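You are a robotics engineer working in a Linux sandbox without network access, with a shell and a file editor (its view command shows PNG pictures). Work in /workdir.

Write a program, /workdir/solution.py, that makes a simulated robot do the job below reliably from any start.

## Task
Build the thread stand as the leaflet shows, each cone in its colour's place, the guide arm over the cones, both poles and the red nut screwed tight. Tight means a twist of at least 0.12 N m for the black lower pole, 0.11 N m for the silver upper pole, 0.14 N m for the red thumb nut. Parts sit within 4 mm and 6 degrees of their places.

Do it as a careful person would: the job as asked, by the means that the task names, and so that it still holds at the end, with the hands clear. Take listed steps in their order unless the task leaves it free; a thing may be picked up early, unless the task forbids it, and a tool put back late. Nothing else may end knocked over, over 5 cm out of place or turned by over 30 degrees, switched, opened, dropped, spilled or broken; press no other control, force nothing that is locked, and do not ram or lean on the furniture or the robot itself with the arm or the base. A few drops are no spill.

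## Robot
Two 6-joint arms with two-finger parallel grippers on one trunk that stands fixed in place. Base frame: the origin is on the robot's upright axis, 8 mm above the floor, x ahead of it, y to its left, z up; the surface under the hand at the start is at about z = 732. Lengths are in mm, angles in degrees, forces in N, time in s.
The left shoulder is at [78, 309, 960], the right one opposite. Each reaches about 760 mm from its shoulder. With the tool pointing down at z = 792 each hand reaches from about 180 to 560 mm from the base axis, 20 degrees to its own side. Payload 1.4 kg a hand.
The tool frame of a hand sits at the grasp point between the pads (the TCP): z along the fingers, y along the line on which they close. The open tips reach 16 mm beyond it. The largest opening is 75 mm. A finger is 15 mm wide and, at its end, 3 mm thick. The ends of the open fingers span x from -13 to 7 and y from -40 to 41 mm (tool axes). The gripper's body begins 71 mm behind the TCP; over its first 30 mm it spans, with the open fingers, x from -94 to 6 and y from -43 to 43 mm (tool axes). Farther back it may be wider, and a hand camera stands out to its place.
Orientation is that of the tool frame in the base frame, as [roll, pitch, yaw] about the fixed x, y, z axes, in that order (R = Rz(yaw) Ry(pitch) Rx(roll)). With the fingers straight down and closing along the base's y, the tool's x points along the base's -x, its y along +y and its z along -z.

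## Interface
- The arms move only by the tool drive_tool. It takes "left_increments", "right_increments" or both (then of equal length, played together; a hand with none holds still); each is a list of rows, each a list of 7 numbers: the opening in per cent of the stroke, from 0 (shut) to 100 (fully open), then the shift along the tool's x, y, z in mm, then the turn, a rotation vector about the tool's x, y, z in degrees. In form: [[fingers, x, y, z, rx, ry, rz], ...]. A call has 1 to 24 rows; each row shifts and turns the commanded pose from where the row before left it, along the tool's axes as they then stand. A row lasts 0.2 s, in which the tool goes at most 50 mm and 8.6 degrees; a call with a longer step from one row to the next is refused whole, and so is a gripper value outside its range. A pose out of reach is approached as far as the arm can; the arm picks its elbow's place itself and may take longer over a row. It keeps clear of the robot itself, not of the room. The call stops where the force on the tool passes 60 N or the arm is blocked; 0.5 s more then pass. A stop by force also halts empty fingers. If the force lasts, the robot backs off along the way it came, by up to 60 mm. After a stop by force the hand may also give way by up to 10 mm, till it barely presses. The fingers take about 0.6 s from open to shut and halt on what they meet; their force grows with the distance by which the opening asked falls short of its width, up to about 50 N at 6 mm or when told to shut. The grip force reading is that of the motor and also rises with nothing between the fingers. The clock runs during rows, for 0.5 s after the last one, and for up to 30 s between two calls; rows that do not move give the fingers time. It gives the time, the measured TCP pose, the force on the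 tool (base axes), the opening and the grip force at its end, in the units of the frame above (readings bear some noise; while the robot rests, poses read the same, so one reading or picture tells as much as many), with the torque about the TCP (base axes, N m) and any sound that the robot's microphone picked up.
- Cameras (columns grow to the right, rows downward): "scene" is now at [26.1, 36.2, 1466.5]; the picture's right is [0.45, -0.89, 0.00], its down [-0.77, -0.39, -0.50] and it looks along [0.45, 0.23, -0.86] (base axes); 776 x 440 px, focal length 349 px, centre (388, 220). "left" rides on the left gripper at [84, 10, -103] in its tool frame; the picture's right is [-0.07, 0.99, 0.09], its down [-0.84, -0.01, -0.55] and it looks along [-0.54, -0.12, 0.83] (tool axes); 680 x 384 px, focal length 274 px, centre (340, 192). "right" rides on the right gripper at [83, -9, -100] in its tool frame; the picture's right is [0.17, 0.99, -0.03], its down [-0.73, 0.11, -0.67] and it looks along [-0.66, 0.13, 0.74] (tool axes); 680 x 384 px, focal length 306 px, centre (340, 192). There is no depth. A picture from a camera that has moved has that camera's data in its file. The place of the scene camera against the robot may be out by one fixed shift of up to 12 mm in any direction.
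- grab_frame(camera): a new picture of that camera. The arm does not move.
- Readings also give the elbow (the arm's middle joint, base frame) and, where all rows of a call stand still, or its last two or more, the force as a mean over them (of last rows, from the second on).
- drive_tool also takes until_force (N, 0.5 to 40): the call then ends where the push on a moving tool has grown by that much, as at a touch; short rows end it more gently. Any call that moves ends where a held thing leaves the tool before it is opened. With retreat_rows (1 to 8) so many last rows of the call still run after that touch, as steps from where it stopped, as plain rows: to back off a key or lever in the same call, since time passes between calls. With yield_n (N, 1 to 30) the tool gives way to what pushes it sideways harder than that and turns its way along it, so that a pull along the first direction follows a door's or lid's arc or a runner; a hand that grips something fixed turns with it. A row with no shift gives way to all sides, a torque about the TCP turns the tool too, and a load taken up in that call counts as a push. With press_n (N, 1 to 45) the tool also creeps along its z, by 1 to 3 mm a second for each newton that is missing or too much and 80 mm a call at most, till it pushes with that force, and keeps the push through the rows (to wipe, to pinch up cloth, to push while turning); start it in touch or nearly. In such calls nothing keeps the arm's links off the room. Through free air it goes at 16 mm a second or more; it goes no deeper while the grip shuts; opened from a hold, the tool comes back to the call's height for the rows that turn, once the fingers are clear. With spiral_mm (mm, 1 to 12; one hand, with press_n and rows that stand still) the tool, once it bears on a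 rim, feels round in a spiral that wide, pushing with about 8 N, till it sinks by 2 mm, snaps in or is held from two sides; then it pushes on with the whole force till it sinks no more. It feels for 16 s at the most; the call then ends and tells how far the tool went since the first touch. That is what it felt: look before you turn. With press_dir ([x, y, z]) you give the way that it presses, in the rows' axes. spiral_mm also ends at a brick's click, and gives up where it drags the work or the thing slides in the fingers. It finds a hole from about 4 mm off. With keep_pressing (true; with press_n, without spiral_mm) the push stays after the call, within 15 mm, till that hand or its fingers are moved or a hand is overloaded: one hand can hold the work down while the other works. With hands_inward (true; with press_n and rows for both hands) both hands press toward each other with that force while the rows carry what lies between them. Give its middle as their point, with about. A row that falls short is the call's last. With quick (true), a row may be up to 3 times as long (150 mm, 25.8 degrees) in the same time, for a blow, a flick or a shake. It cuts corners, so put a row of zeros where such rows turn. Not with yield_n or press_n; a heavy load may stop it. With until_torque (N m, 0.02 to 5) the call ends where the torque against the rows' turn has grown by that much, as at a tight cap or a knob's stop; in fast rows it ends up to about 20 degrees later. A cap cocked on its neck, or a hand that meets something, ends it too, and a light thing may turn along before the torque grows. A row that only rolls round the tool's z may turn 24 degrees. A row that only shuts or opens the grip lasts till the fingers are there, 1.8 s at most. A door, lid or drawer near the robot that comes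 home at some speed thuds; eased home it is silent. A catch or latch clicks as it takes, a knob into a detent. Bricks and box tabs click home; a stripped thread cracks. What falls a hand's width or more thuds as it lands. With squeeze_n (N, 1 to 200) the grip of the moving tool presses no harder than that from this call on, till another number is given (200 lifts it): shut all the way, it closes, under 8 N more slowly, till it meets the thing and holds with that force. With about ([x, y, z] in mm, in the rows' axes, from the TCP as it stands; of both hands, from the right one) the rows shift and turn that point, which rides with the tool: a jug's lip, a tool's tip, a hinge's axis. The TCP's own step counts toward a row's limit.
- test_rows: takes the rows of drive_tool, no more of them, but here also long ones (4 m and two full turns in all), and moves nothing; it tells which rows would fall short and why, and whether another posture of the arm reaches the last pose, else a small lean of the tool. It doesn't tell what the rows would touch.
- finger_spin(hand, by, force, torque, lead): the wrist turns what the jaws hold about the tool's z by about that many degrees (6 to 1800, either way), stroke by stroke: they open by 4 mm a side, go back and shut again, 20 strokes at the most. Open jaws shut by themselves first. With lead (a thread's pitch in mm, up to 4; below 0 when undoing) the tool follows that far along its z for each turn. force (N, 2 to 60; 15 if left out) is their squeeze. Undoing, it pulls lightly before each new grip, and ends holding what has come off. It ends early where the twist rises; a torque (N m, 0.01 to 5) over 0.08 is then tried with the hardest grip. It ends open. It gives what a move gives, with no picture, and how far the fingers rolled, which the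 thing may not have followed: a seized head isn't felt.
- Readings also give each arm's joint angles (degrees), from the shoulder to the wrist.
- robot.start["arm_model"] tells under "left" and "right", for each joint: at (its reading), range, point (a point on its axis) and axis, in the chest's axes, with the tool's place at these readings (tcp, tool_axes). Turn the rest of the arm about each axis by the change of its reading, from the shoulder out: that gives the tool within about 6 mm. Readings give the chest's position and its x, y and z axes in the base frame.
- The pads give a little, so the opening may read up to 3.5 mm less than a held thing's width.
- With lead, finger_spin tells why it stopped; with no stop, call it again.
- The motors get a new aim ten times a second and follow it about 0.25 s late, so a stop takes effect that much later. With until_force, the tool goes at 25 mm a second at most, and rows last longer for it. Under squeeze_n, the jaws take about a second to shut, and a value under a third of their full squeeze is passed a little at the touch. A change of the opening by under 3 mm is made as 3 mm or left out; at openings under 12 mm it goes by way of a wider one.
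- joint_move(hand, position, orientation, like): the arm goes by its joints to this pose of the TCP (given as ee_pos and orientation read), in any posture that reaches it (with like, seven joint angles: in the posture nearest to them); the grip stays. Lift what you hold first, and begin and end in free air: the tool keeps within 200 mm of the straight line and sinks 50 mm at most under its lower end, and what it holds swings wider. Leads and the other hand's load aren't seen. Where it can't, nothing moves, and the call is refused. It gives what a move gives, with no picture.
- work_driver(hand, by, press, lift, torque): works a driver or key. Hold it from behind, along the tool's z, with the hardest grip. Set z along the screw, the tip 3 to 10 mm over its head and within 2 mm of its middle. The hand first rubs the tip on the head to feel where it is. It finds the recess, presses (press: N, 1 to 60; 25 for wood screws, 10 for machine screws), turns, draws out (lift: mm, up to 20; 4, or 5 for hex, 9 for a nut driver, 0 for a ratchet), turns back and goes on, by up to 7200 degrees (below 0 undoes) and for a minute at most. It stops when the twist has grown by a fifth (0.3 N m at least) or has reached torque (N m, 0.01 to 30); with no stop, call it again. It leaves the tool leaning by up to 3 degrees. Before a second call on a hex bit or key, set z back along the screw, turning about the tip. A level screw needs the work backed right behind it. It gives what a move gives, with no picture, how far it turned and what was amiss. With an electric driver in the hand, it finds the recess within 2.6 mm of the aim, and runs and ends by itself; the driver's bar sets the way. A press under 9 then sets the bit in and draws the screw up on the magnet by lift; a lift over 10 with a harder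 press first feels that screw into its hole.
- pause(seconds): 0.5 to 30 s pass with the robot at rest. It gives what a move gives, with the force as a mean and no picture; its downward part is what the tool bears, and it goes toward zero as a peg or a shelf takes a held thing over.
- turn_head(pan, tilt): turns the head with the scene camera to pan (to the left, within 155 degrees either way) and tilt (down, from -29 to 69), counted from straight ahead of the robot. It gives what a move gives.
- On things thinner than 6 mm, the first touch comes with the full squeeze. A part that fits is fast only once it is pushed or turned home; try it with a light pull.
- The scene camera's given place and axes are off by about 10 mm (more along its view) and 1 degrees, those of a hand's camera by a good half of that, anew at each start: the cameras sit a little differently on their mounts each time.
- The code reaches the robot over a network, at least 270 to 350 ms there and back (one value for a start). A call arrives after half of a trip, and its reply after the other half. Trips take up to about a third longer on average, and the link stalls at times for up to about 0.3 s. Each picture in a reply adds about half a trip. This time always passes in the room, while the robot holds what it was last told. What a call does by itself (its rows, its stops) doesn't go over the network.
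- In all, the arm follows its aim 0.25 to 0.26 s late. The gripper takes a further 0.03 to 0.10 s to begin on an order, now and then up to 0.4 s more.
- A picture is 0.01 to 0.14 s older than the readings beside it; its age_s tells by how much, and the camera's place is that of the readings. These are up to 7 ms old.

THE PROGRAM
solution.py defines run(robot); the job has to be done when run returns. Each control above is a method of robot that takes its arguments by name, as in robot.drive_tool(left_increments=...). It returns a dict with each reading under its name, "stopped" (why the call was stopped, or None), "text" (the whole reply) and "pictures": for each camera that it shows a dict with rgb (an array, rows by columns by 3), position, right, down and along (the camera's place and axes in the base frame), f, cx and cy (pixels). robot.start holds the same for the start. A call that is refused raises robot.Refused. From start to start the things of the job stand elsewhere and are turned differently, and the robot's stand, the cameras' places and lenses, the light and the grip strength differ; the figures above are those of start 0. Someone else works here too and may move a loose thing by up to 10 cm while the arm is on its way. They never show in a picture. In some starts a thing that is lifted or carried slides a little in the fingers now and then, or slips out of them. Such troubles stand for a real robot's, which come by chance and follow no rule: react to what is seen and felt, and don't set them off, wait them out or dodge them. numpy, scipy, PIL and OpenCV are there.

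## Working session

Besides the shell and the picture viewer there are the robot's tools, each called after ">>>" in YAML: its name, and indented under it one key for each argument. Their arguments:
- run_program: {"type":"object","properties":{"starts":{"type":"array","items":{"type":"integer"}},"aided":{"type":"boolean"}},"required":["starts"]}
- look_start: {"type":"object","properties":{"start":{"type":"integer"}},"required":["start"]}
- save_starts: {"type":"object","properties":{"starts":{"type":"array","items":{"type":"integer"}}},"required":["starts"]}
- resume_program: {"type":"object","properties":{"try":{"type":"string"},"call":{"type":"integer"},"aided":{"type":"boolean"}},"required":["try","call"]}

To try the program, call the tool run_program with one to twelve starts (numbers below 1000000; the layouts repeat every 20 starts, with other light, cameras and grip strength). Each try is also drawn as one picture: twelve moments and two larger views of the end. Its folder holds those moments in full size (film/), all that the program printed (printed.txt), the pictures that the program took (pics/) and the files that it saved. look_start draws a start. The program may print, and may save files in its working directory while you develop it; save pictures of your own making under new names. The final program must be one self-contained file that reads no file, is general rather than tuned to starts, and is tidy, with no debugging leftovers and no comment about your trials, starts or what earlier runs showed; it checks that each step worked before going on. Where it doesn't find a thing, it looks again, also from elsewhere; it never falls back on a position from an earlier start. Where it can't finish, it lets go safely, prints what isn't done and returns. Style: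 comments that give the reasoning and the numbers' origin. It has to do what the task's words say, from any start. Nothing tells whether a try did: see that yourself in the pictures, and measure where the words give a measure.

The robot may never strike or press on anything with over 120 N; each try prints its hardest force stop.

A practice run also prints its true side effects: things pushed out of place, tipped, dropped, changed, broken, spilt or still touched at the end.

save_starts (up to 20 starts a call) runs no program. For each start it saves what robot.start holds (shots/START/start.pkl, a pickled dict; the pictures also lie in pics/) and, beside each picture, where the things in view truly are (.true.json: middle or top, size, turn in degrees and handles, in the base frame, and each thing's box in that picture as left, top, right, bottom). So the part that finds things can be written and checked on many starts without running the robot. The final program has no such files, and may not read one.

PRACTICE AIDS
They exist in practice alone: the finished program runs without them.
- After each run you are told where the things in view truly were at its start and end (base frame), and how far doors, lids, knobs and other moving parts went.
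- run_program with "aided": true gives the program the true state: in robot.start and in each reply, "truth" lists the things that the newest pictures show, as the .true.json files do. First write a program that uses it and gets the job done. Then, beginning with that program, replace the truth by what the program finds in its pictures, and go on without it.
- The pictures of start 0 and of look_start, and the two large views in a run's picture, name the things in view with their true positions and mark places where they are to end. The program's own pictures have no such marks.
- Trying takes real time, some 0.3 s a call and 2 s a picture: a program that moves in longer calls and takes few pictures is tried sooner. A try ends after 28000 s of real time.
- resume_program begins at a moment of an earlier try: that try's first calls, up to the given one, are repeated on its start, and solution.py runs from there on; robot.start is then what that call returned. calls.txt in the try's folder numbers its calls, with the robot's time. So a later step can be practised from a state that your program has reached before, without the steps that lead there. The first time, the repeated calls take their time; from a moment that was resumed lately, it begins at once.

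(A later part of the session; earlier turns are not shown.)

```bash
cd /workdir && cat src/c_kin.py
```

```text
# ----------------------------------------------------------------------------
# The arms. Link lengths and joint ranges are those of robot.start["arm_model"];
# the angles are base, shoulder, elbow, wrist pitch, wrist yaw and roll.
# ----------------------------------------------------------------------------
HANDS = ("left", "right")
OTHER = {"left": "right", "right": "left"}
ROOTS = {"left": np.array([60.0, 300.0, 960.0]), "right": np.array([60.0, -300.0, 960.0])}
LINKS = np.array([(0, 0, 0), (20, 0, 0), (0, 0, 264), (-60, 0, 245), (0, 0, 74), (0, 0, 0)], float)
AXES = np.array([Z, Y, Y, Y, -X, Z])
TO_TCP = np.array([44.0, 0.0, 166.3])
# Some degrees inside the stops; the elbow is straight at 14 degrees and must stay bent.
JOINT_LOW = np.array([-110, -60, 24, -85, -75, -114.0])
JOINT_HIGH = np.array([110, 114, 168, 85, 75, 114.0])
# Rough masses (kg) and their places in each link; how much they bend the joints is estimated.
MASSES = [(0, (0, 0, 0)), (1.0, (0, 0, 132)), (0.8, (-30, 0, 122)), (0.45, (0, 0, 37)), (0.4, (0, 0, 0)),
          (0.7, (4, 0, 81))]
POINTING_DOWN = np.diag([-1.0, 1.0, -1.0])


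def link_frames(hand, q):
    """The frames of the six links, then of the tool."""
    R, p, frames = np.eye(3), ROOTS[hand], np.tile(np.eye(4), (7, 1, 1))
    for i in range(6):
        p = p + R @ LINKS[i]
        R = R @ turn(AXES[i] * q[i])
        frames[i, :3, :3], frames[i, :3, 3] = R, p
    frames[6, :3, :3], frames[6, :3, 3] = R, p + R @ TO_TCP
    return frames


def joints_for(hand, T):
    """The joint angles for a tool pose, elbow up, or None beyond the arm's length."""
    wrist = T[:3, 3] - T[:3, :3] @ TO_TCP - ROOTS[hand]
    base = heading(wrist)
    R = turn(-Z * base) @ T[:3, :3]
    yaw, lean = np.arcsin(np.clip(R[1, 2], -1, 1)) / RAD, np.arctan2(R[0, 2], R[2, 2]) % (2 * np.pi)
    out = np.hypot(wrist[0], wrist[1]) - LINKS[1, 0] - LINKS[4, 2] * np.sin(lean)
    up = wrist[2] - LINKS[4, 2] * np.cos(lean)
    upper, fore = LINKS[2, 2], norm(LINKS[3])
    cosine = (out * out + up * up - upper * upper - fore * fore) / (2 * upper * fore)
    if abs(cosine) > 1:
        return None
    bend = np.arccos(cosine)
    shoulder = (np.arctan2(out, up) - np.arctan2(fore * np.sin(bend), upper + fore * cosine)) / RAD
    elbow = (bend + np.arctan2(-LINKS[3, 0], LINKS[3, 2])) / RAD
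    roll = heading(turn(X * yaw) @ turn(-Y * lean / RAD) @ R[:, 0])
    return np.array([base, shoulder, elbow, lean / RAD - shoulder - elbow, yaw, roll])


def joint_room(q):
    """Degrees left to the nearest joint limit."""
    return -99.0 if q is None else min((q - JOINT_LOW).min(), (JOINT_HIGH - q).min())


def joint_axes(frames):
    return np.einsum("ijk,ik->ij", frames[:6, :3, :3], AXES)


def gravity_torques(frames):
    """N m on each joint from the links beyond it."""
    weights = np.array([m * 9.81e-3 for m, _ in MASSES])
    places = np.array([apply(T, at) for T, (_, at) in zip(frames, MASSES)])
    beyond = np.triu(np.ones((6, 6))) * weights
    lever = beyond @ places - beyond.sum(1)[:, None] * frames[:6, :3, 3]
    axes = joint_axes(frames)
    return lever[:, 0] * axes[:, 1] - lever[:, 1] * axes[:, 0]


def tool_turn(yaw, pitch):
    """Fingers closing level and leaning by pitch from straight down, toward the heading yaw."""
    return turn(Z * yaw) @ turn(-Y * pitch) @ POINTING_DOWN


def turn_twists(axes, points):
    """Columns (v, w): a point p moves by v + w x p for a degree about each axis."""
    return np.hstack([np.cross(points, axes), axes]).T * RAD


def free_twists(R, point):
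    """The same for a mm along and a degree about each of the axes R at a point."""
    return np.hstack([np.vstack([R, np.zeros((3, 3))]), turn_twists(R.T, np.tile(point, (3, 1)))])


def nudged(T, step):
    return pose(turn(step[3:]) @ T[:3, :3], T[:3, 3] + step[:3])


def camera_pose(picture):
    u, _, v = np.linalg.svd(np.array([picture["right"], picture["down"], picture["along"]]).T)
    return pose(u @ v, picture["position"])


def read_pose(reply, hand):
    R = Rotation.from_euler("xyz", reply[hand + "_orientation"], degrees=True).as_matrix()
    return pose(R, reply[hand + "_ee_pos"])


# ----------------------------------------------------------------------------
# What is known. One Kalman filter holds the errors of both arms and of the three
# cameras, the table's height, the kit's size and the pose of every thing, so each
# picture improves all of them. Frames give their pose and how it moves with the state.
# ----------------------------------------------------------------------------
class Belief:
    SIZE = 270

    def __init__(self):
        self.x, self.P = np.zeros(self.SIZE), np.zeros((self.SIZE, self.SIZE))
        self.free = list(range(self.SIZE))

    def add(self, mean, spread):
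        index = np.array([self.free.pop(0) for _ in spread])
        self.reset(index, mean, spread)
        return index

    def reset(self, index, mean, spread):
        self.x[index], self.P[index, :], self.P[:, index] = mean, 0, 0
        self.loosen(index, spread)

    def loosen(self, index, spread):
        """Add doubt: standard deviations, or a matrix whose columns are independent errors."""
        spread = np.diag(spread) if np.ndim(spread) == 1 else np.asarray(spread)
        self.P[np.ix_(index, index)] += spread @ spread.T

    def twists(self, *blocks):
        V = np.zeros((6, self.SIZE))
        for index, columns in blocks:
            V[:, index] = columns
        return V


class Table:
    def __init__(self, belief):
        self.belief = belief
        self.index = belief.add([738.0], [8.0])     # "about 732", and the stand differs by a centimetre

    def pose(self):
        return pose(p=Z * self.belief.x[self.index])

    def twists(self):
        return self.belief.twists((self.index, np.eye(6)[:, 2:3]))


class Head:
    def __init__(self, belief):
        self.belief, self.read = belief, np.eye(4)
        self.index = belief.add(0, [5.0] * 3)       # the task's fixed shift of up to 12 mm

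    def pose(self):
        return shifted(self.read, self.belief.x[self.index])

    def twists(self):
        return self.belief.twists((self.index, np.eye(6)[:, :3]))


class Arm:
    """True tool pose = mounting error, then the joints as read + offsets + sag + play."""
    PLAY = np.array([0.09, 0.03, 0.04, 0.06, 0.09, 0.12])      # degrees that the model leaves unexplained

    def __init__(self, belief, hand, reply):
        self.belief, self.hand, self.root = belief, hand, ROOTS[hand]
        self.mounting = belief.add(0, [10, 10, 8, 0.7, 0.9, 0.7])
        self.offsets = belief.add(0, [0.5, 0.8, 1.0, 3.0, 3.0, 2.0])
        self.sag = belief.add([0, 0.045, 0.03, 0.4, 1.4, 0], [0, 0.03, 0.05, 0.25, 0.5, 0])      # degrees per N m
        self.play = belief.add(0, self.PLAY)
        self.q = joints_for(hand, read_pose(reply, hand))
        self.gap = reply[hand + "_finger_gap"]

    def moved_to(self, read):
        """Take a new reading. A joint that has turned may rest elsewhere in its play."""
        q = joints_for(self.hand, read)
        if q is not None:
            keep = np.exp(-np.maximum(np.abs(q - self.q) - 0.05, 0) / 4)
            b = self.belief
            b.x[self.play] *= keep
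            b.P[self.play, :] *= keep[:, None]
            b.P[:, self.play] *= keep
            b.loosen(self.play, self.PLAY * np.sqrt(1 - keep ** 2))
            self.q = q

    def base(self):
        step = self.belief.x[self.mounting]
        return shifted(turned(np.eye(4), step[3:], self.root), step[:3])

    def errors(self, q):
        x = self.belief.x
        return x[self.offsets] + x[self.play] + x[self.sag] * gravity_torques(link_frames(self.hand, q))

    def frames(self, q=None):
        q = self.q if q is None else q
        return self.base() @ link_frames(self.hand, q + self.errors(q))

    def pose(self, q=None):
        return self.frames(q)[6]

    def solve(self, T):
        """The readings at which the tool is truly at T, or None."""
        q = joints_for(self.hand, inv(self.base()) @ T)
        return None if q is None else q - self.errors(q - self.belief.x[self.offsets])

    def twists(self):
        frames = self.frames()
        joints = turn_twists(joint_axes(frames), frames[:6, :3, 3])
        return self.belief.twists((self.mounting, free_twists(np.eye(3), frames[0, :3, 3])), (self.offsets, joints),
                                  (self.play, joints), (self.sag, joints * gravity_torques(frames)))


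class Frame:
    """A frame that rides on another at an uncertain place."""

    def __init__(self, parent, local, spread):
        self.belief, self.parent, self.local = parent.belief, parent, local
        self.index = self.belief.add(0, spread)

    def relative(self):
        return nudged(self.local, self.belief.x[self.index])

    def pose(self):
        return self.parent.pose() @ self.relative()

    def twists(self):
        V, T = self.parent.twists(), self.parent.pose()
        V[:, self.index] = free_twists(T[:3, :3], (T @ self.relative())[:3, 3])
        return V


class Thing(Frame):
    """A part of the kit: on the table, on another part or in a hand."""

    def __init__(self, kind, size, parent, local, spread):
        super().__init__(parent, local, spread)
        self.kind, self.shape, self.size = kind, SHAPES[kind], size
        self.shown = 0.0        # share of its edges that the last picture should have shown
        self.match = None       # share of those that it did show; None if out of sight
        self.steady = False     # a hand's camera has seen it since it last moved
        self.built = False

    def scale(self):
        return self.belief.x[self.size][0]

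    def relative(self):
        T = super().relative()
        if isinstance(self.parent, Thing):
            T[:3, 3] *= self.scale()
        return T

    def root(self):
        return self.parent.root() if isinstance(self.parent, Thing) else self

    def point(self, local):
        return apply(self.pose(), np.multiply(local, self.scale()))

    def put(self, parent, local, spread):
        self.parent, self.local, self.steady = parent, local, False
        if isinstance(parent, Thing):
            self.local = pose(local[:3, :3], local[:3, 3] / self.scale())
        self.belief.reset(self.index, 0, spread)

    def loosen(self, spread):
        self.belief.loosen(self.index, spread)

    def spread(self):
        return np.sqrt(np.maximum(self.belief.P[self.index, self.index], 0))


class Finger:
    """Rides on the tool; its outline in a picture shows where the camera sits on the hand."""
    size, kind = None, "finger"

    def __init__(self, arm, side):
        self.arm, self.side, self.shape, self.twists = arm, side, FINGERS[side], arm.twists

    def pose(self):
        return self.arm.pose() @ pose(p=Y * self.side * self.arm.gap / 2)

    def scale(self):
        return 1.0


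def lying(shift, spin=0.0, height=0.1, tilt=0.0):
    """Standard deviations for a thing that rests on a level face."""
    return [shift, shift, height, tilt, tilt, spin]
```

```bash
cd /workdir && cat src/d_world.py
```

```text
# ----------------------------------------------------------------------------
# Pictures.
# ----------------------------------------------------------------------------
class View:
    """One picture, with the camera frame that took it."""

    def __init__(self, picture, camera):
        self.camera, self.f = camera, float(picture["f"])
        self.centre = np.array([picture["cx"], picture["cy"]]) - 0.5       # pixel centres lie on whole numbers
        self.rgb = np.asarray(picture["rgb"], np.float32)
        self.smooth = cv2.GaussianBlur(self.rgb, (0, 0), 0.6)
        self.size = np.array(self.rgb.shape[1::-1])
        # An edge must stand out from the camera's grain, which most neighbours differ by.
        self.grain = max(1.0, float(np.median(norm(self.smooth[::3, 2::3] - self.smooth[::3, :-2:3], axis=2))))
        self.maps, self.tones, self.found = None, None, []

    def project(self, P, C=None):
        C = self.camera.pose() if C is None else C
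        local = (P - C[:3, 3]) @ C[:3, :3]
        return local[..., :2] / np.maximum(local[..., 2:], 1.0) * self.f + self.centre

    def inside(self, uv, border=4):
        return ((uv > border) & (uv < self.size - 1 - border)).all(-1)

    def on_plane(self, uv, z):
        """Where the rays through these pixels meet a level plane."""
        C = self.camera.pose()
        flat = (np.asarray(uv, float) - self.centre) / self.f
        ray = np.concatenate([flat, np.ones_like(flat[..., :1])], -1) @ C[:3, :3].T
        return C[:3, 3] + ray * (z - C[2, 3]) / np.minimum(ray[..., 2:], -1e-3)

    def edge_maps(self):
        """For eight directions, how clearly an edge crosses each pixel that way (0 to 1)."""
        if self.maps is None:
            soft = cv2.GaussianBlur(self.rgb, (0, 0), 1.0)
            gx, gy = cv2.Sobel(soft, -1, 1, 0, scale=1 / 8), cv2.Sobel(soft, -1, 0, 1, scale=1 / 8)
            xx, xy, yy = (np.einsum("ijk,ijk->ij", a, b) for a, b in ((gx, gx), (gx, gy), (gy, gy)))
            power = xx + yy + 1e-6
            strength = np.sqrt(power) / (np.sqrt(power) + 2 * self.grain) * power / (power + 0.3 * self.grain ** 2)
            c, s = (xx - yy) / power, 2 * xy / power
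            self.maps = np.array([cv2.GaussianBlur(strength * np.maximum(c * np.cos(a) + s * np.sin(a), 0) ** 2,
                                                   (0, 0), 0.8) for a in np.arange(8, dtype=np.float32) * np.pi / 4])
        return self.maps

    def nearest_edges(self, uv, normals, reach):
        """For each point, how far along its normal the likeliest edge is, and a weight for it."""
        along = np.arange(-2.5 * reach - 2, 2.5 * reach + 2.01, 0.5)
        line = uv[:, None] + along[:, None] * normals[:, None]
        beside = normals[:, None, ::-1] * [1, -1]
        profile = np.mean([cv2.remap(self.smooth, (line + k * beside).astype(np.float32), None, cv2.INTER_LINEAR,
                                     borderMode=cv2.BORDER_REPLICATE) for k in (-1, 0, 1)], axis=0)
        slope = norm(profile[:, 4:] - profile[:, :-4], axis=2) / self.grain
        left, mid, right, along = slope[:, :-2], slope[:, 1:-1], slope[:, 2:], along[3:-3]
        merit = (mid > left) * (mid >= right) * (mid > 1.8) * np.minimum(mid, 12) * np.exp(-0.5 * (along / reach) ** 2)
        best = np.arange(len(uv)), merit.argmax(1)
        left, mid, right, found = left[best], mid[best], right[best], merit[best] > 0
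        offset = along[best[1]] + 0.25 * (left - right) / np.minimum(left - 2 * mid + right, -1e-6)
        return np.where(found, offset, 0), np.where(found, np.minimum(mid / 7, 1), 0)


class Outline:
    """The visible edge points of a body in one picture, in the body's frame."""

    def __init__(self, body, view, points, tangents, sure):
        self.body, self.view, self.points, self.tangents, self.sure = body, view, points, tangents, sure

    def predict(self, C, camera_twists):
        """Pixels, normals, and how the pixels move with the state (n x 2 x state)."""
        body, view = self.body, self.view
        T = body.pose()
        P = apply(T, self.points * body.scale())
        uv = view.project(P, C)
        normals = unit(view.project(P + 0.1 * self.tangents @ T[:3, :3].T, C) - uv)[:, ::-1] * [1, -1]
        depth = np.maximum((P - C[:3, 3]) @ C[:3, 2], 1.0)
        per_mm = (view.f * C[:3, :2].T - (uv - view.centre)[:, :, None] * C[:3, 2]) / depth[:, None, None]
        J = np.concatenate([per_mm, np.cross(P[:, None], per_mm)], 2).reshape(-1, 6) @ (body.twists() - camera_twists)
        J = J.reshape(len(P), 2, -1)
        if body.size is not None:
            J[:, :, body.size[0]] = np.einsum("nij,nj->ni", per_mm, P - body.root().pose()[:3, 3])
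        return uv, normals, J


class World:
    """The belief, the bodies that it is about, and the fitting of pictures to them."""
    FOUND = 0.55        # a fit in the right place finds 0.7 to 1 of its edges, one in clutter about 0.3

    def __init__(self, start):
        self.belief = belief = Belief()
        self.table, self.head = Table(belief), Head(belief)
        self.size = belief.add([1.0], [0.025])
        self.leaflet_size = belief.add([1.0], [0.02])
        self.arms = {hand: Arm(belief, hand, start) for hand in HANDS}
        # The spreads of the cameras' places are the task's figures.
        self.cameras = {"scene": Frame(self.head, np.eye(4), [7, 7, 11, 0.8, 0.8, 0.8])}
        for hand, arm in self.arms.items():
            mount = inv(read_pose(start, hand)) @ camera_pose(start["pictures"][hand])
            self.cameras[hand] = Frame(arm, mount, [4, 4, 4, 0.4, 0.4, 0.4])
        self.things = []
        self.unseen_height = 120.0  # hands stay this far over the table until the survey is done
        self.table_top = None       # the table's outline, once the scene camera has seen it

    def table_z(self):
        return self.table.pose()[2, 3]

    def add(self, kind, parent, local, spread):
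        self.things.append(Thing(kind, self.leaflet_size if kind == "leaflet" else self.size, parent, local, spread))
        return self.things[-1]

    def forget(self, thing):
        for rider in [t for t in self.things if t.parent is thing]:
            self.forget(rider)
        self.things.remove(thing)
        self.belief.reset(thing.index, 0, np.zeros(6))
        self.belief.free += list(thing.index)

    def all(self, kind):
        return [t for t in self.things if t.kind == kind]

    def one(self, kind):
        return next(iter(self.all(kind)), None)

    def held(self, hand):
        return next((t for t in self.things if t.parent is self.arms[hand]), None)

    def hand_bodies(self, hand, T, gap):
        """(shape, pose, scale) of the fingers, the palm and the camera with the tool at T."""
        bodies = [(shape, T @ pose(p=Y * side * gap / 2), 1.0) for side, shape in FINGERS.items()]
        return bodies + [(PALM, T, 1.0), (CAMERA_BOX, T @ self.cameras[hand].relative(), 1.0)]

    def arm_bodies(self, hand, q=None, gap=None):
        arm = self.arms[hand]
        frames = arm.frames(q)
        return (self.hand_bodies(hand, frames[6], arm.gap if gap is None else gap)
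                + [(WRIST, frames[3], 1.0), (FOREARM, frames[2], 1.0), (UPPER_ARM, frames[1], 1.0)])

    def robot_bodies(self, hands=HANDS):
        return [body for hand in hands for body in self.arm_bodies(hand)] + [(TRUNK, np.eye(4), 1.0)]

    def view(self, name, picture):
        read = camera_pose(picture)
        if name == "scene":
            self.head.read = read
        else:
            self.arms[name].moved_to(read @ inv(self.cameras[name].local))
        return View(picture, self.cameras[name])

    def blockers(self, hands=HANDS):
        """All that can hide an edge: (shape, inverse pose, scale, thing or None)."""
        return ([(t.shape, inv(t.pose()), t.scale(), t) for t in self.things]
                + [(shape, inv(T), 1.0, None) for shape, T, _ in self.robot_bodies(hands)])

    def visible(self, P, eye, blockers, owner=None):
        """Which points the eye sees. Other bodies are grown, since their edges confuse too."""
        seen = np.ones(len(P), bool)
        middle = P.mean(0)
        width, way = norm(P - middle, axis=1).max(), unit(middle - eye)
        for shape, into, scale, thing in blockers:
            local_eye = apply(into, eye) / scale
            to_middle = shape.middle - local_eye
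            if norm(to_middle) ** 2 - (to_middle @ into[:3, :3] @ way) ** 2 < (shape.radius + 2 * width + 5) ** 2:
                grow = -0.15 if thing is not None and (thing is owner or thing.kind in CARRIERS) else 1.0
                seen &= ~shape.hides(apply(into, P) / scale, local_eye, grow)
        return seen

    def outline(self, view, body, blockers):
        """The body's visible edges, or None if too little of it shows."""
        C, T, scale = view.camera.pose(), body.pose(), body.scale()
        eye = apply(inv(T), C[:3, 3]) / scale
        points, tangents, sure = body.shape.edges(eye, norm(eye - body.shape.middle) / view.f)
        P = apply(T, points * scale)
        seen = view.inside(view.project(P, C)) & ((P - C[:3, 3]) @ C[:3, 2] > 30)
        if seen.any():
            seen[seen] = self.visible(P[seen], C[:3, 3], blockers, body)
            body.shown = seen.sum() / max(1, (~body.shape.hides(points, eye, -0.15)).sum())
        return Outline(body, view, points[seen], tangents[seen], sure[seen]) if (seen & sure).sum() >= 8 else None

    def predict(self, view, outlines):
        C, V = view.camera.pose(), view.camera.twists()
        return [outline.predict(C, V) for outline in outlines]

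    def search(self, view, outlines, ignore=None):
        """Move the state to where the outlines lie best on edges, within its doubt."""
        belief = self.belief
        uv, normals, J = (np.concatenate(column) for column in zip(*self.predict(view, outlines)))
        sure = np.flatnonzero(np.concatenate([outline.sure for outline in outlines]))
        some = sure[np.linspace(0, len(sure) - 1, min(len(sure), 160)).astype(int)]
        uv, normals, J = uv[some], normals[some], J[some].reshape(2 * len(some), -1)
        # The few ways in which the doubt can shift the picture, and by how many pixels each.
        JP = J @ belief.P
        power, modes = np.linalg.eigh(JP @ J.T)
        keep = np.flatnonzero(power > 0.6 ** 2 * len(uv))[::-1][:6]
        if not len(keep):
            return
        power, modes = power[keep], modes[:, keep]
        pixels = np.sqrt(power / len(uv))
        maps = view.edge_maps() if ignore is None else view.edge_maps() * ~ignore
        way = np.round(np.arctan2(normals[:, 1], normals[:, 0]) / np.pi * 8).astype(int) % 8

        def merit(tries):
            at = np.clip(np.round(uv + ((tries * np.sqrt(power)) @ modes.T).reshape(len(tries), -1, 2)),
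                         0, view.size - 1).astype(int)
            return maps[way, at[..., 1], at[..., 0]].mean(1) - 0.004 * (tries ** 2).sum(1)

        step = 1.5
        while np.prod(2 * np.floor(3.2 * pixels / step) + 1) > 12000:
            step *= 1.1
        tries = np.array(list(itertools.product(*[np.arange(-n, n + 1) * step / p
                                                  for p, n in zip(pixels, np.floor(3.2 * pixels / step))])))
        best = tries[np.argsort(-merit(tries))[:12]]
        random = np.random.default_rng(0)
        for width in step * 0.6 ** np.arange(1, 6):
            near = best[:, None] + random.normal(size=(len(best), 50, len(keep))) * np.minimum(width / pixels, 1)
            near[:, 0] = best
            merits = merit(near.reshape(-1, len(keep))).reshape(len(best), -1)
            best = near[np.arange(len(best)), merits.argmax(1)]
        belief.x += JP.T @ modes @ (best[merits.max(1).argmax()] / np.sqrt(power))

    def refine(self, view, outlines, prior):
        """Iterated Kalman update from the state prior. Returns the covariance that goes with
        the new state and the share of each outline that lies on edges."""
        belief = self.belief
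        for reach in (2.5, 1.8, 1.3, 1.0, 0.8):
            rows, misfits, shares = [], [], []
            for outline, (uv, normals, J) in zip(outlines, self.predict(view, outlines)):
                offset, weight = view.nearest_edges(uv, normals, reach)
                shares.append(np.mean(((np.abs(offset) < 1.1) & (weight > 0))[outline.sure]))
                weight = np.sqrt(weight * min(1, 80 / len(uv))) / (1 + (1.5 * offset / reach) ** 2) / (0.5 * reach)
                # Edge errors aren't independent: the model is good to 0.2 mm, so a whole
                # outline may be shifted or swollen by that much. Take that part out.
                distance = norm(apply(outline.body.pose(), outline.points.mean(0)) - view.camera.pose()[:3, 3])
                common = np.c_[normals, np.sign(((uv - uv.mean(0)) * normals).sum(1))]
                u, s, _ = np.linalg.svd(common * weight[:, None] * np.hypot(0.15, 0.15 * view.f / distance), False)
                block = np.c_[np.einsum("ni,nij->nj", normals, J), offset] * weight[:, None]
                block -= u @ ((1 - 1 / np.sqrt(1 + s * s))[:, None] * (u.T @ block))
                rows.append(block[:, :-1])
                misfits.append(block[:, -1])
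            H, misfit = np.vstack(rows), np.concatenate(misfits)
            used = np.flatnonzero(H.any(0) & (belief.P.diagonal() > 0))
            H, P = H[:, used], belief.P[used]
            information = H.T @ H
            gain = np.linalg.solve(np.eye(len(used)) + P[:, used] @ information, P).T
            belief.x = prior + gain @ H.T @ (misfit + H @ (belief.x - prior)[used])
        P = belief.P - gain @ information @ P
        return (P + P.T) / 2, shares

    def fit(self, view, bodies, blockers, accept=None, ignore=None):
        """Fit bodies to a picture together, and keep what is learnt from those that match."""
        belief, prior = self.belief, self.belief.x.copy()
        outlines = [o for o in (self.outline(view, body, blockers) for body in bodies) if o]
        if not outlines:
            return []
        self.search(view, outlines, ignore)
        while outlines:
            P, shares = self.refine(view, outlines, prior)
            for outline, share in zip(outlines, shares):
                outline.body.match = share
            good = [o for o in outlines if o.body.match >= self.FOUND and (accept is None or accept(o.body))]
            if len(good) == len(outlines):
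                belief.P = P
                return [o.body for o in good]
            if sum(len(o.points) for o in good) < 0.4 * sum(len(o.points) for o in outlines):
                break
            outlines = good
        belief.x = prior
        return []

    def fit_fingers(self, view, hand):
        return len(self.fit(view, [Finger(self.arms[hand], side) for side in FINGERS], [])) == 2

    def track(self, view):
        """Fit a picture to the known things: the well known ones together, which fixes the
        camera, then each doubtful one by itself. Returns those that were found."""
        belief = self.belief
        for thing in self.things:
            thing.shown, thing.match = 0.0, None
            if thing.parent is self.table:
                thing.loosen(lying(0.04, 0.01 * (thing.kind in CARRIERS), 0))
        steady = [t for t in self.things if t.steady or t.root() is not t and not t.built
                  or t.parent is self.table and self.unseen_height and t.kind != "leaflet"]
        found = self.fit(view, steady, self.blockers())
        for thing in sorted(self.things, key=lambda t: -t.shape.radius):
            if thing not in steady and thing.kind != "leaflet":
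                found += self.fit(view, [thing], self.blockers(), lambda t: has_colour(self, view, t))
        for thing in self.things:
            thing.local = nudged(thing.local, belief.x[thing.index])
            belief.x[thing.index] = 0
            thing.steady |= thing in found and view.camera.parent is not self.head
        return found
```

```bash
cd /workdir && cat src/e_find.py
```

```text
# ----------------------------------------------------------------------------
# Finding things by colour. Colours are taken against the grey table in the same
# picture, as logarithms, which cancels the light and the camera's colour cast:
# (lightness, red against green, blue against green), lowest and highest.
# ----------------------------------------------------------------------------
BLACK = ((-9, -0.12, -0.2), (-0.8, 0.25, 0.09))
COLOURS = {
    "foot": ((-1.5, -0.3, 0.035), (-0.25, -0.02, 0.35)),
    "rack": ((-1.4, 0.13, -0.9), (0.1, 0.55, -0.2)),
    "guide arm": ((-9, -9, -0.9), (0.1, -0.22, -0.16)),
    "teal cone": ((-9, -9, -0.16), (0, -0.35, 0.4)),
    "orange cone": ((-9, 0.4, -9), (0.1, 1.1, -0.33)),
    "cream cone": ((-1.0, -0.05, -0.4), (0.4, 0.16, -0.07)),
    "dish": BLACK, "lower pole": BLACK,
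    "nut": ((-9, 0.65, -0.4), (0, 9, 0.4)),
    "eyelet": ((-1.5, 0.17, 0.02), (0.4, 0.8, 0.45)),
}
CARRIERS = {"rack": RACK_TOP, "foot": FOOT_TOP, "guide arm": GUIDE_TOP}      # flat things that others may lie on
KIT = {"foot": 1, "rack": 1, "guide arm": 1, "teal cone": 1, "orange cone": 1, "cream cone": 1, "lower pole": 1,
       "dish": 3, "centre": 3, "nut": 1, "eyelet": 3, "upper pole": 1, "spindle": 3}


def paint(view, bodies, grow=0):
    """The pixels that these (shape, pose, scale) cover."""
    mask, C = np.zeros(view.rgb.shape[:2], np.uint8), view.camera.pose()
    for shape, T, scale in bodies:
        for cloud in shape.clouds:
            P = apply(T, cloud * scale)
            P = P[(P - C[:3, 3]) @ C[:3, 2] > 15]
            if len(P) > 2:
                corners = cv2.convexHull(np.round(view.project(P, C) * 8).astype(np.int32))
                cv2.fillConvexPoly(mask, corners, 1, shift=3)
    return cv2.dilate(mask, np.ones((2 * grow + 1,) * 2, np.uint8)) > 0


def bodies_of(things):
    return [(t.shape, t.pose(), t.scale()) for t in things]


def within_reach(world, P, inset=-10):
    """Whether a point lies over the table and within an arm's length (760) of a shoulder."""
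    return (np.hypot(P[0] - 60, abs(P[1]) - 300) < 780
            and cv2.pointPolygonTest(world.table_top, (float(P[0]), float(P[1])), True) > inset)


def sample(image, uv):
    return cv2.remap(image, np.asarray(uv, np.float32), None, cv2.INTER_LINEAR, borderMode=cv2.BORDER_REPLICATE)


def tones(world, view):
    """The picture as (lightness, red, blue) against the bare table."""
    if view.tones is None:
        logs = np.log(view.smooth + 4)
        raw = np.dstack([logs.mean(2), logs[..., 0] - logs[..., 1], logs[..., 2] - logs[..., 1]])
        grid = np.dstack(np.meshgrid(np.arange(0, view.size[0], 4), np.arange(0, view.size[1], 4)))
        P, some = view.on_plane(grid, world.table_z()), raw[::4, ::4]
        grey = (np.abs(some[..., 1:]).max(2) < 0.25) & (some[..., 0] > np.percentile(some[..., 0], 95) - 0.6)
        bare = grey & (np.abs(P[..., 0] - 480) < 220) & (np.abs(P[..., 1] - 150) < 480)
        bare &= ~paint(view, bodies_of(world.things))[::4, ::4]
        view.tones = raw - np.median(some[bare if bare.sum() > 100 else grey if grey.any() else ...], axis=0)
    return view.tones


def table_mask(world, view):
    return cv2.inRange(tones(world, view), (-0.4, -0.07, -0.07), (0.25, 0.07, 0.07))


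def find_table(world, view):
    """Widen the table's outline by the largest patch of its grey in this picture."""
    mask = cv2.morphologyEx(table_mask(world, view), cv2.MORPH_OPEN, np.ones((7, 7), np.uint8))
    mask[paint(view, world.robot_bodies(), 12)] = 0
    patches, _ = cv2.findContours(mask, cv2.RETR_EXTERNAL, cv2.CHAIN_APPROX_SIMPLE)
    corners = view.on_plane(max(patches, key=cv2.contourArea), world.table_z())[..., :2].astype(np.float32)
    world.table_top = cv2.convexHull(corners if world.table_top is None else np.vstack([corners, world.table_top]))


def centre_contrast(world, view, tops):
    """How clearly a centre's top shows at each of these points: a light disc (r = 15)
    with a dark hole (r = 4), lighter than most of what is around it."""
    tone = tones(world, view)
    hole, top, around = (sample(tone, view.project(tops[:, None] + ring(r, 0, 12))) for r in (0.8, 9.5, 19.5))
    top_light = np.percentile(top[..., 0], 20, axis=1)
    neutral = np.abs(np.median(top[..., 1:], axis=1)).max(1) < 0.12
    return neutral * np.min([top_light + 0.25, top_light - hole[..., 0].mean(1),
                             np.percentile(top[..., 0] - around[..., 0], 25, axis=1)], axis=0)


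def colour_mask(world, view, kind):
    tone = tones(world, view)
    if kind in COLOURS:
        return cv2.inRange(tone, *COLOURS[kind]) > 0
    # White and steel have the table's hue, so they are told by their lightness against what is around.
    light = np.clip(tone[..., 0] * 100 + 180, 0, 255).astype(np.uint8)
    around = cv2.medianBlur(np.maximum(light, 150)[::3, ::3], 31)
    against = light - cv2.resize(around, tuple(view.size.tolist())).astype(float)
    if kind == "centre":
        return (against > 9) & (np.abs(tone[..., 1:]).max(2) < 0.09)
    return (np.abs(against) > 12) & (np.abs(tone[..., 1:]).max(2) < 0.4)


def has_colour(world, view, thing):
    """Whether the picture has the thing's colour where the thing is believed to show."""
    if thing.kind == "centre" and thing.parent is world.table and tilt_of(thing.pose()) < 5:
        return centre_contrast(world, view, thing.point(ring(2, thing.shape.high[2], 6))).max() > 0.02
    if thing.kind not in COLOURS:
        return thing.match > 0.25
    P = thing.point(thing.shape.cloud[::len(thing.shape.cloud) // 300 + 1])
    uv = view.project(P)
    seen = view.inside(uv) & world.visible(P, view.camera.pose()[:3, 3], world.blockers(), thing)
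    uv = np.round(uv[seen]).astype(int)
    return not len(uv) or colour_mask(world, view, thing.kind)[uv[:, 1], uv[:, 0]].mean() > 0.3


def resting_poses(kind, fallen):
    """The ways a part can rest on a level face, each as a pose over the origin."""
    shape = SHAPES[kind]
    if kind in CARRIERS:
        turns = [turn(Z * yaw) for yaw in range(0, 360, 6)]
    else:
        turns = [np.eye(3)]
        if fallen:
            turns += [turn(X * 180)] * (kind in ("eyelet", "nut", "centre"))
            turns += [turn(Z * yaw) @ turn(X * tilt) for tilt in FALLEN_TILTS.get(kind, ()) for yaw in range(0, 360, 15)]
    return [pose(R, -(R @ shape.middle) * [1, 1, 0] - Z * (shape.cloud @ R[2]).min()) for R in turns]


# How far a fallen part's axis is from upright, by its profile; an eyelet also rests on stem and rim.
FALLEN_TILTS = {"eyelet": (54, 90), "spindle": (90,), "lower pole": (90,), "upper pole": (90,), "centre": (100,),
                "nut": (90,), **{cone: (94,) for cone in CONES}}


def resting_place(world, view, kind, uv, height):
    """The point under a thing whose middle, height above its support, shows at uv."""
    for carrier in world.things if kind not in CARRIERS else ():
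        if carrier.kind in CARRIERS and carrier.parent is world.table:
            top = CARRIERS[carrier.kind] * carrier.scale()
            P = view.on_plane(uv, world.table_z() + top + height) - Z * height
            if carrier.shape.distance(apply(inv(carrier.pose()), [P - Z]) / carrier.scale())[0] < 1:
                return P
    return view.on_plane(uv, world.table_z() + height) - Z * height


def best_overlap(world, view, kind, mask, unknown, blob, rests):
    """The resting poses, moved to where their silhouettes cover a blob best: (overlap, pose)."""
    shape, scale, results = SHAPES[kind], world.belief.x[world.size][0], []
    left, top, width, height = blob
    middle = np.array([left + (width - 1) / 2, top + (height - 1) / 2])
    for rest in rests:
        rest = pose(rest[:3, :3], rest[:3, 3] * scale)
        lift = apply(rest, shape.middle * scale)[2]
        drawn = paint(view, [(shape, shifted(rest, resting_place(world, view, kind, middle, lift)), scale)])
        x, y, w, h = cv2.boundingRect(drawn.astype(np.uint8))
        if not w:
            continue
        # The silhouette with a border of three pixels, slid over the blob.
        inner = np.pad(drawn[y:y + h, x:x + w], 3).astype(np.float32)
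        border = cv2.dilate(inner, np.ones((7, 7), np.uint8)) - inner
        slide = np.abs([width - w, height - h]) // 2 + np.array([w, h]) // 4 + 2
        size, at = tuple((2 * slide + [w + 6, h + 6]).tolist()), (x + (w - 1) / 2, y + (h - 1) / 2)
        coloured, hidden = cv2.getRectSubPix(mask, size, at), cv2.getRectSubPix(unknown, size, at)
        covered, spilt, covered_up = (cv2.matchTemplate(a, b, cv2.TM_CCORR)
                                      for a, b in ((coloured, inner), (coloured, border), (hidden, inner)))
        overlap = covered / (inner.sum() - 0.8 * covered_up + spilt)
        _, best, _, where = cv2.minMaxLoc(overlap)
        results.append((best, shifted(rest, resting_place(world, view, kind, middle + where - slide, lift))))
    return sorted(results, key=lambda result: -result[0])


def overlaps_others(world, thing):
    P = thing.point(thing.shape.cloud[::3])
    return any(t is not thing and t.kind not in CARRIERS
               and t.shape.distance(apply(inv(t.pose()), P) / t.scale()).min() < -5 for t in world.things)


def guess_by_colour(world, view, kind, unknown, fallen):
    """Poses whose silhouettes cover patches of the kind's colour, the best first."""
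    shape, eye = SHAPES[kind], view.camera.pose()[:3, 3]
    mask = colour_mask(world, view, kind) & ~unknown
    joined = cv2.morphologyEx(mask.astype(np.uint8), cv2.MORPH_CLOSE, np.ones((3, 3), np.uint8))
    _, _, stats, middles = cv2.connectedComponentsWithStats(joined)
    mask, unknown, guesses = mask.astype(np.float32), unknown.astype(np.float32), []
    for (*blob, area), middle in zip(stats[1:], middles[1:]):
        if area < 4:
            continue
        P = view.on_plane(middle, world.table_z() + shape.middle[2])
        across = 2 * shape.radius * view.f / norm(P - eye)
        if within_reach(world, P) and area > 0.02 * across ** 2 and 0.25 * across < max(blob[2:]) < 4 * across:
            guesses += best_overlap(world, view, kind, mask, unknown, blob, resting_poses(kind, fallen))[:1]
    return [T for overlap, T in sorted(guesses, key=lambda guess: -guess[0])
            if overlap > (0.4 if kind in COLOURS else 0.2)]


def guess_centres(world, view, unknown):
    """Poses of upright centres, from dark dots that a light disc surrounds."""
    light = cv2.GaussianBlur(tones(world, view)[..., 0], (0, 0), 0.8)
    dots = (light == cv2.erode(light, np.ones((5, 5)))) & (light < cv2.blur(light, (15, 15)) + 0.02) & ~unknown
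    height = SHAPES["centre"].high[2]
    tops = view.on_plane(np.argwhere(dots)[:30000, ::-1], world.table_z() + height)
    contrast = centre_contrast(world, view, tops) if len(tops) else []
    return [pose(p=tops[i] - Z * height) for i in np.argsort(contrast)[::-1]
            if contrast[i] > 0.05 and within_reach(world, tops[i])]


def find_one(world, view, kind, fallen=False):
    """Look in a picture for one more thing of a kind; add it to the world if it is there."""
    others = [t for t in world.things if t.kind not in CARRIERS or kind in CARRIERS or kind not in COLOURS
              or t.kind == "rack" and kind in CONES]
    unknown = paint(view, bodies_of(others) + world.robot_bodies(), 1)
    if kind == "centre" and not fallen:
        guesses = guess_centres(world, view, unknown)
    else:
        guesses = guess_by_colour(world, view, kind, unknown, fallen)
    for T in guesses[:5]:
        # The rack's board is square, so its holes and block have to tell its front.
        spins = (0, 90, 180, 270) if kind == "rack" else (0,)
        spin = min(spins, key=lambda spin: abs(wrap(heading(T[:3, 1]) + spin)))
        free_spin = 4.0 * (kind in CARRIERS) + 12.0 * (5 < tilt_of(T) < 175)
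        thing = world.add(kind, world.table, inv(world.table.pose()) @ T @ pose(turn(Z * spin)),
                          lying(2 + 0.004 * norm(T[:3, 3] - view.camera.pose()[:3, 3]), free_spin))
        if world.fit(view, [thing], world.blockers(),
                     lambda t: has_colour(world, view, t) and not overlaps_others(world, t)):
            return thing
        world.forget(thing)
    return None


def find_leaflet(world, view):
    """Slide the leaflet's pattern of ink and paper over the table behind the foot."""
    ink = on_leaflet([(-130, 232), (-150, 238), (-170, 240), (-185, 240), (135, 60), (150, 65), (172, 65), (185, 60),
                      (145, 35), (175, 35), (-55, 218), (40, 222), (70, 217), (150, 224), (180, 217), (-165, 128),
                      (-140, 122), (-70, 126), (-40, 120)])
    paper = on_leaflet([(u, v) for u in (-195, -95, 10, 95, 205) for v in (272, 95)]
                       + [(60, 308), (120, 308), (190, 308), (-160, 205), (160, 18), (100, 45), (-110, 45),
                          (10, 45), (105, 150), (205, 150), (10, 150)])
    light = cv2.GaussianBlur(tones(world, view)[..., 0], (0, 0), 1.2)
    foot, C, best = world.one("foot").pose()[:3, 3], view.camera.pose(), (-np.inf, None)
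    places = foot + np.array(list(itertools.product(range(40, 400, 7), range(-350, 550, 7), [0])))
    for yaw in range(-130, -49, 4):
        R = turn(Z * yaw)
        dark, bright = (sample(light, view.project(places[:, None] + P @ R.T, C)) for P in (ink, paper))
        contrast = bright.mean(1) - 2 * bright.std(1) - np.maximum(dark, -0.9).mean(1)
        if contrast.max() > best[0]:
            best = contrast.max(), pose(R, places[contrast.argmax()] * [1, 1, 0])
    leaflet = world.add("leaflet", world.table, best[1], lying(10, 4, 2, 1))
    if not world.fit(view, [leaflet], world.blockers()):
        world.forget(leaflet)


def read_colour_order(world, view):
    """The cones from left to right, from step 6 and from the picture of the finished stand.
    None unless one order fits clearly best."""
    leaflet, tone = world.one("leaflet"), tones(world, view)
    printed = {"teal cone": (-0.7, 0.0), "orange cone": (0.6, -0.5), "cream cone": (0.05, -0.2)}
    misfits = dict.fromkeys(itertools.permutations(CONES), 0.0)
    for spots in ([(-77.5, 164), (-53.5, 160), (-30.5, 156)], [(34.5, 46), (54.5, 42.5), (72, 39)]):
        P = leaflet.point(on_leaflet(spots))
        uv = np.round(view.project(P)).astype(int)
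        if (view.inside(uv) & world.visible(P, view.camera.pose()[:3, 3], world.blockers(), leaflet)).all():
            for order in misfits:
                misfits[order] += np.sum((tone[uv[:, 1], uv[:, 0], 1:] - [printed[cone] for cone in order]) ** 2)
    first, second = sorted(misfits, key=misfits.get)[:2]
    return first if misfits[second] - misfits[first] > 0.2 else None


def find_upper_pole(world, view):
    """Steel mirrors the rack, so there the pole shows by its edges only. It stands in the
    rack's back row, on the other side than the black one."""
    rack, lower = world.one("rack"), world.one("lower pole")
    if rack is None or lower is None:
        return None
    side = -np.sign(apply(inv(rack.pose()), lower.pose()[:3, 3])[0])
    ignore = paint(view, bodies_of(t for t in world.things if t is not rack), 1)
    pole = world.add("upper pole", world.table, inv(world.table.pose()) @ pose(p=rack.point([43 * side, 58, RACK_TOP])),
                     lying(12))
    if world.fit(view, [pole], world.blockers(), ignore=ignore):
        return pole
    world.forget(pole)
    return None


def find_missing(world, view):
    """Add whatever of the kit isn't known yet and shows in this picture."""
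    for kind, count in KIT.items():
        if kind == "upper pole" and not world.all(kind):
            find_upper_pole(world, view)
        while kind not in ("upper pole", "spindle") and len(world.all(kind)) < count:
            thing = find_one(world, view, kind)
            if thing is None:
                break
            if kind == "rack":
                for place in RACK_SPINDLES:
                    world.add("spindle", thing, pose(p=place), lying(0.2, tilt=0.4))
        if world.one("foot") and not world.one("leaflet") and kind == "foot":
            find_leaflet(world, view)


def keep_up(world, view):
    """Track the known things in a picture. A loose one that doesn't match is looked for close by,
    and forgotten if its colour has gone too: someone has moved it, or it never was there."""
    found, belief = world.track(view), world.belief
    for thing in list(world.things) if found else ():
        if thing.parent is world.table and thing not in found and thing.match is not None and thing.shown > 0.5:
            before = belief.P.copy()
            thing.loosen(lying(3, 3 * (thing.spread()[5] > 0)))
            if world.fit(view, [thing], world.blockers(), lambda t: t.match > 0.7 and has_colour(world, view, t)):
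                found.append(thing)
            else:
                belief.P = before
                if not has_colour(world, view, thing):
                    world.forget(thing)
    return found
```

```bash
cd /workdir && cat src/f_motion.py src/g_look.py
```

```text
# ----------------------------------------------------------------------------
# Moving without touching anything.
# ----------------------------------------------------------------------------
class Trouble(Exception):
    """A step didn't work; the caller looks again and retries it."""


class Room:
    """All that one arm has to keep clear of, as points, frozen at this moment."""

    def __init__(self, world, hand, without=(), close_work=False):
        """For close work the other arm is taken to be out of the way, and the fingers, which
        then move slowly and under the camera, need a third of the clearance."""
        self.world, self.hand, self.arm, self.close_work = world, hand, world.arms[hand], close_work
        things = [t for t in world.things if t not in without and t.root().parent is not self.arm]
        bodies = bodies_of(things) + [(TRUNK, np.eye(4), 1.0)] + world.arm_bodies(OTHER[hand]) * (not close_work)
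        self.points = np.vstack([apply(T, shape.cloud * scale) for shape, T, scale in bodies])
        self.squares, self.floor = (self.points ** 2).sum(1), world.table_z() + world.unseen_height
        held = world.held(hand)
        self.load = [] if held is None or held in without else [(held.shape, held.relative(), held.scale())]

    def clearance(self, bodies, enough=60.0):
        """The least distance of some bodies from the room, or enough if it is more."""
        for shape, T, scale in bodies:
            middle = apply(T, shape.middle * scale)
            enough = min(enough, (shape.cloud @ T[2, :3]).min() * scale + T[2, 3] - self.floor)
            reach = shape.radius * scale + max(enough, 0)
            P = self.points[self.squares - self.points @ (2 * middle) < reach ** 2 - middle @ middle]
            P = apply(inv(T), P) / scale
            P = P[((P > shape.low - max(enough, 0)) & (P < shape.high + max(enough, 0))).all(1)]
            if len(P):
                enough = min(enough, shape.distance(P).min() * scale)
        return enough

    def around(self, q, gap=None, enough=60.0):
        """The clearance of the arm and its load at these joint angles."""
        bodies = self.world.arm_bodies(self.hand, q, gap)[:-1]
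        tool = bodies[2][1]
        if self.close_work:
            enough, bodies = 3 * self.clearance(bodies[:2], enough / 3), bodies[2:]
        return self.clearance(bodies + [(shape, tool @ T, scale) for shape, T, scale in self.load], enough)

    def along(self, poses, gap=None, enough=60.0):
        """The least clearance on straight lines through some tool poses; -99 if out of reach."""
        for A, B in zip(poses, poses[1:]):
            for share in np.linspace(0, 1, int(max(apart(A, B)) / 12) + 2):
                q = self.arm.solve(between(A, B, share))
                if joint_room(q) < 0:
                    return -99.0
                enough = self.around(q, gap, enough)
                if enough < 0:
                    return enough
        return enough

    def route(self, start, goal, margin=22.0):
        """Joint angles to pass on the way, found by growing a tree from both ends. The margin
        that is asked grows from what there is at the ends."""
        ends = [(self.arm.pose(q)[:3, 3], min(0.7 * c, c - 1.5)) for q in (start, goal) for c in [self.around(q)]]

        def spare(q):
            at = self.arm.pose(q)[:3, 3]
            return self.around(q) - min(margin, *(least + 0.15 * norm(at - end) for end, least in ends))

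        def passable(a, b):
            length, done = np.abs(b - a) @ LEVERS, 0.0
            while done < length:
                more = spare(a + (b - a) * done / length)
                if more < 0:
                    return False
                done += more + 10
            return True

        random, trees = np.random.default_rng(0), [[[start]], [[goal]]]
        path = [start, goal] if passable(start, goal) else None
        for attempt in range(300):
            if path:
                break
            # Leaning the shoulder back lifts the hand and draws it in.
            wild = random.uniform(0.2, 1) * min(1.0, 0.3 + attempt / 60)
            via = start + (goal - start) * np.clip(random.uniform(-0.3, 1.3), 0, 1)
            via = via + wild * random.normal([0, -25, 0, 0, 0, 0], [20, 15, 20, 20, 15, 15])
            if joint_room(via) < 0 or spare(via) < 0:
                continue
            links = []
            for tree in trees:
                near = sorted(tree, key=lambda branch: np.abs(branch[-1] - via) @ LEVERS)[:3]
                link = next((branch for branch in near if passable(branch[-1], via)), None)
                if link:
                    tree.append(link + [via])
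                    links.append(link)
            if len(links) == 2:
                path = links[0] + [via] + links[1][::-1]
        if not path:
            raise Trouble("no free way for the %s arm" % self.hand)
        for i in range(len(path) - 2, 0, -1):
            if passable(path[i - 1], path[i + 1]):
                del path[i]
        return path


LEVERS = np.array([700, 700, 500, 270, 200, 120]) * RAD     # mm that a degree of each joint moves the hand at most
SIGHT = unit([-0.35, 0, 0.94])      # in tool axes: where a hand's camera sees past the fingers
PARKED = {hand: pose(tool_turn(60 * side, 20), (200, 560 * side, 1030)) for hand, side in zip(HANDS, (1, -1))}


class Rig:
    """The robot's controls, with every reply and picture passed on to the world."""

    def __init__(self, robot):
        self.robot, self.reply, self.world = robot, robot.start, World(robot.start)
        self.arms = self.world.arms
        self.opening = {hand: arm.gap for hand, arm in self.arms.items()}       # as last asked, in mm

    def call(self, control, **arguments):
        try:
            self.reply = getattr(self.robot, control)(**arguments)
        except self.robot.Refused as refusal:
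            raise Trouble("%s was refused: %s" % (control, refusal))
        for hand, arm in self.arms.items():
            arm.moved_to(read_pose(self.reply, hand))
            arm.gap = self.reply[hand + "_finger_gap"]
        return self.reply["stopped"]

    def picture(self, camera):
        return self.world.view(camera, self.robot.grab_frame(camera=camera)["pictures"][camera])

    def look(self, camera):
        view = self.picture(camera)
        view.found = keep_up(self.world, view)
        if view.found:
            find_missing(self.world, view)
        return view

    def rows(self, hand, poses):
        """Rows from the present reading through some poses, given as they will be read."""
        rows, A = [], link_frames(hand, self.arms[hand].q)[6]
        for B in poses:
            step = inv(A) @ B
            rows.append([min(100.0, 100 * self.opening[hand] / STROKE), *step[:3, 3], *turn_of(step[:3, :3])])
            A = B
        return np.round(rows, 3).tolist()

    def play(self, hand, rows, **options):
        for first in range(0, len(rows), 24):
            if self.call("drive_tool", **{hand + "_increments": rows[first:first + 24]}, **options):
                break
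        return self.reply["stopped"]

    def go(self, hand, T, margin=22.0):
        """Take the tool to a pose by a free way."""
        arm = self.arms[hand]
        goal = arm.solve(T)
        if joint_room(goal) < -2:
            raise Trouble("out of the %s arm's reach" % hand)
        path, poses = Room(self.world, hand).route(arm.q, goal, margin), []
        for a, b in zip(path, path[1:]):
            fine = [link_frames(hand, q)[6] for q in np.linspace(a, b, 9)]
            steps = 8 * max(np.max(np.divide(apart(A, B), (40, 8))) for A, B in zip(fine, fine[1:]))
            poses += [link_frames(hand, q)[6] for q in np.linspace(a, b, int(steps) + 2)[1:]]
        if self.play(hand, self.rows(hand, poses)):
            raise Trouble("the %s arm was stopped: %s" % (hand, self.reply["stopped"]))

    def line(self, hand, *goals, step=12.0, **options):
        """Take the tool straight through some poses, step mm in a row. Returns why it was stopped, if it was."""
        arm = self.arms[hand]
        A, angles = arm.pose(), []
        for B in goals:
            count = int(np.max(np.divide(apart(A, B), (step, 7.5)))) + 1
            angles += [arm.solve(between(A, B, share)) for share in np.linspace(0, 1, count + 1)[1:]]
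            A = B
        if min(map(joint_room, angles)) < -3:
            raise Trouble("out of the %s arm's reach" % hand)
        return self.play(hand, self.rows(hand, [link_frames(hand, q)[6] for q in angles]), **options)

    def settle(self, hand, T, within=0.7):
        """Friction leaves the tool about a millimetre off its command, and a joint that breaks
        free overshoots, so add a part of what is missing until it is close. Height matters less."""
        for _ in range(8):
            now = self.arms[hand].pose()
            if norm((T[:3, 3] - now[:3, 3]) * (1, 1, 0.5)) < within and apart(now, T)[1] < 1:
                break
            self.line(hand, between(now, T, 0.7))

    def downward(self, hand):
        """The direction, in the axes of the rows, that takes the tool truly down."""
        arm = self.arms[hand]
        A, B = (link_frames(hand, arm.solve(shifted(arm.pose(), -Z * drop)))[6] for drop in (0, 1))
        return np.round(unit((inv(A) @ B)[:3, 3]), 4).tolist()

    def press(self, hand, force, rows, **options):
        """Creep straight down for so many rows, or until something pushes back with that force."""
        still = self.rows(hand, [link_frames(hand, self.arms[hand].q)[6]] * rows)
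        return self.play(hand, still, press_n=force, press_dir=self.downward(hand), **options)

    def fingers(self, hand, opening, **options):
        self.opening[hand] = opening
        self.play(hand, [[min(100.0, 100 * opening / STROKE), 0, 0, 0, 0, 0, 0]], **options)
        return self.arms[hand].gap

    def park(self, hand):
        if apart(self.arms[hand].pose(), PARKED[hand])[0] > 60:
            self.go(hand, PARKED[hand])

    def viewpoint(self, hand, point, yaw, pitch, distance):
        """The tool pose from which the hand's camera has a point well in its picture."""
        R = tool_turn(yaw, pitch)
        return pose(R, point - R @ (self.world.cameras[hand].relative()[:3, 3] + distance * SIGHT))


# ----------------------------------------------------------------------------
# Looking around.
# ----------------------------------------------------------------------------
def watch(rig, hand, points, cost, owner=None, clear=28.0):
    """Bring a hand's camera to where it sees some points. cost(yaw, pitch, distance) ranks the
    viewpoints. Returns whether one could be reached."""
    world, arm, points = rig.world, rig.arms[hand], np.atleast_2d(points)
    middle, room = points.mean(0), Room(world, hand)
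    blockers = world.blockers([OTHER[hand]])
    options = itertools.product(heading(middle - arm.root) + np.arange(-90, 91, 15), range(-30, 61, 15),
                                (170, 210, 260, 320, 390, 470))
    routes = 0
    for option in sorted(options, key=lambda option: cost(*option)):
        T = rig.viewpoint(hand, middle, *option)
        q, eye = arm.solve(T), (T @ world.cameras[hand].relative())[:3, 3]
        if joint_room(q) > 4 and world.visible(points, eye, blockers, owner).all() and room.around(q) > clear:
            try:
                rig.go(hand, T)
                return True
            except Trouble:
                routes += 1
                if routes == 3:
                    break
    return False


def near(yaw, pitch, distance):
    """A cost for watch: how far a viewpoint is from this one."""
    return lambda y, p, d: abs(wrap(y - yaw)) + abs(p - pitch) + abs(d - distance) / 4


def overlook(rig, pan):
    """A picture from the head, with all that it shows taken in."""
    rig.call("turn_head", pan=pan, tilt=57)
    view = rig.picture("scene")
    if rig.world.unseen_height:
        find_table(rig.world, view)
    view.found = keep_up(rig.world, view)
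    find_missing(rig.world, view)
    return view


def calibrate(rig, hand):
    """Show the arm's camera the known things from varied postures; that tells the arm's errors."""
    world, root = rig.world, ROOTS[hand]
    foot = world.one("foot").pose()[:3, 3]
    own = [t.pose()[:3, 3] for t in world.things if t.kind in (CONES if hand == "left" else ("rack", "guide arm"))]
    own = np.mean(own or [foot], axis=0)
    matched = 0
    for share, yaw, pitch, distance in ((0.5, 0, -15, 390), (0.5, 30, 0, 390), (1, 0, 0, 320), (1, -30, -15, 320),
                                        (0, -45, 0, 320), (0, 0, 15, 320), (0, 45, 0, 320)):
        point = foot + share * (own - foot)
        if watch(rig, hand, point + Z * 110, near(heading(point - root) + yaw, pitch, distance - 110)):
            view = rig.picture(hand)
            if rig.opening[hand] > 30 and world.fit_fingers(view, hand):
                rig.fingers(hand, 25)
                view = rig.picture(hand)
                world.fit_fingers(view, hand)
            matched += len(keep_up(world, view)) > 1
    rig.fingers(hand, STROKE)
    return matched >= 4


def survey(rig):
    world = rig.world
    view = world.view("scene", rig.reply["pictures"]["scene"])
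    find_table(world, view)
    if find_one(world, view, "foot"):
        find_leaflet(world, view)
    for hand in HANDS:
        rig.opening[hand] = STROKE
        rig.park(hand)
    for pan in (10, 30, -12):
        overlook(rig, pan)
    for hand in HANDS:
        print(hand, calibrate(rig, hand))
        rig.park(hand)
    world.unseen_height = 0.0
    overlook(rig, 10)
```

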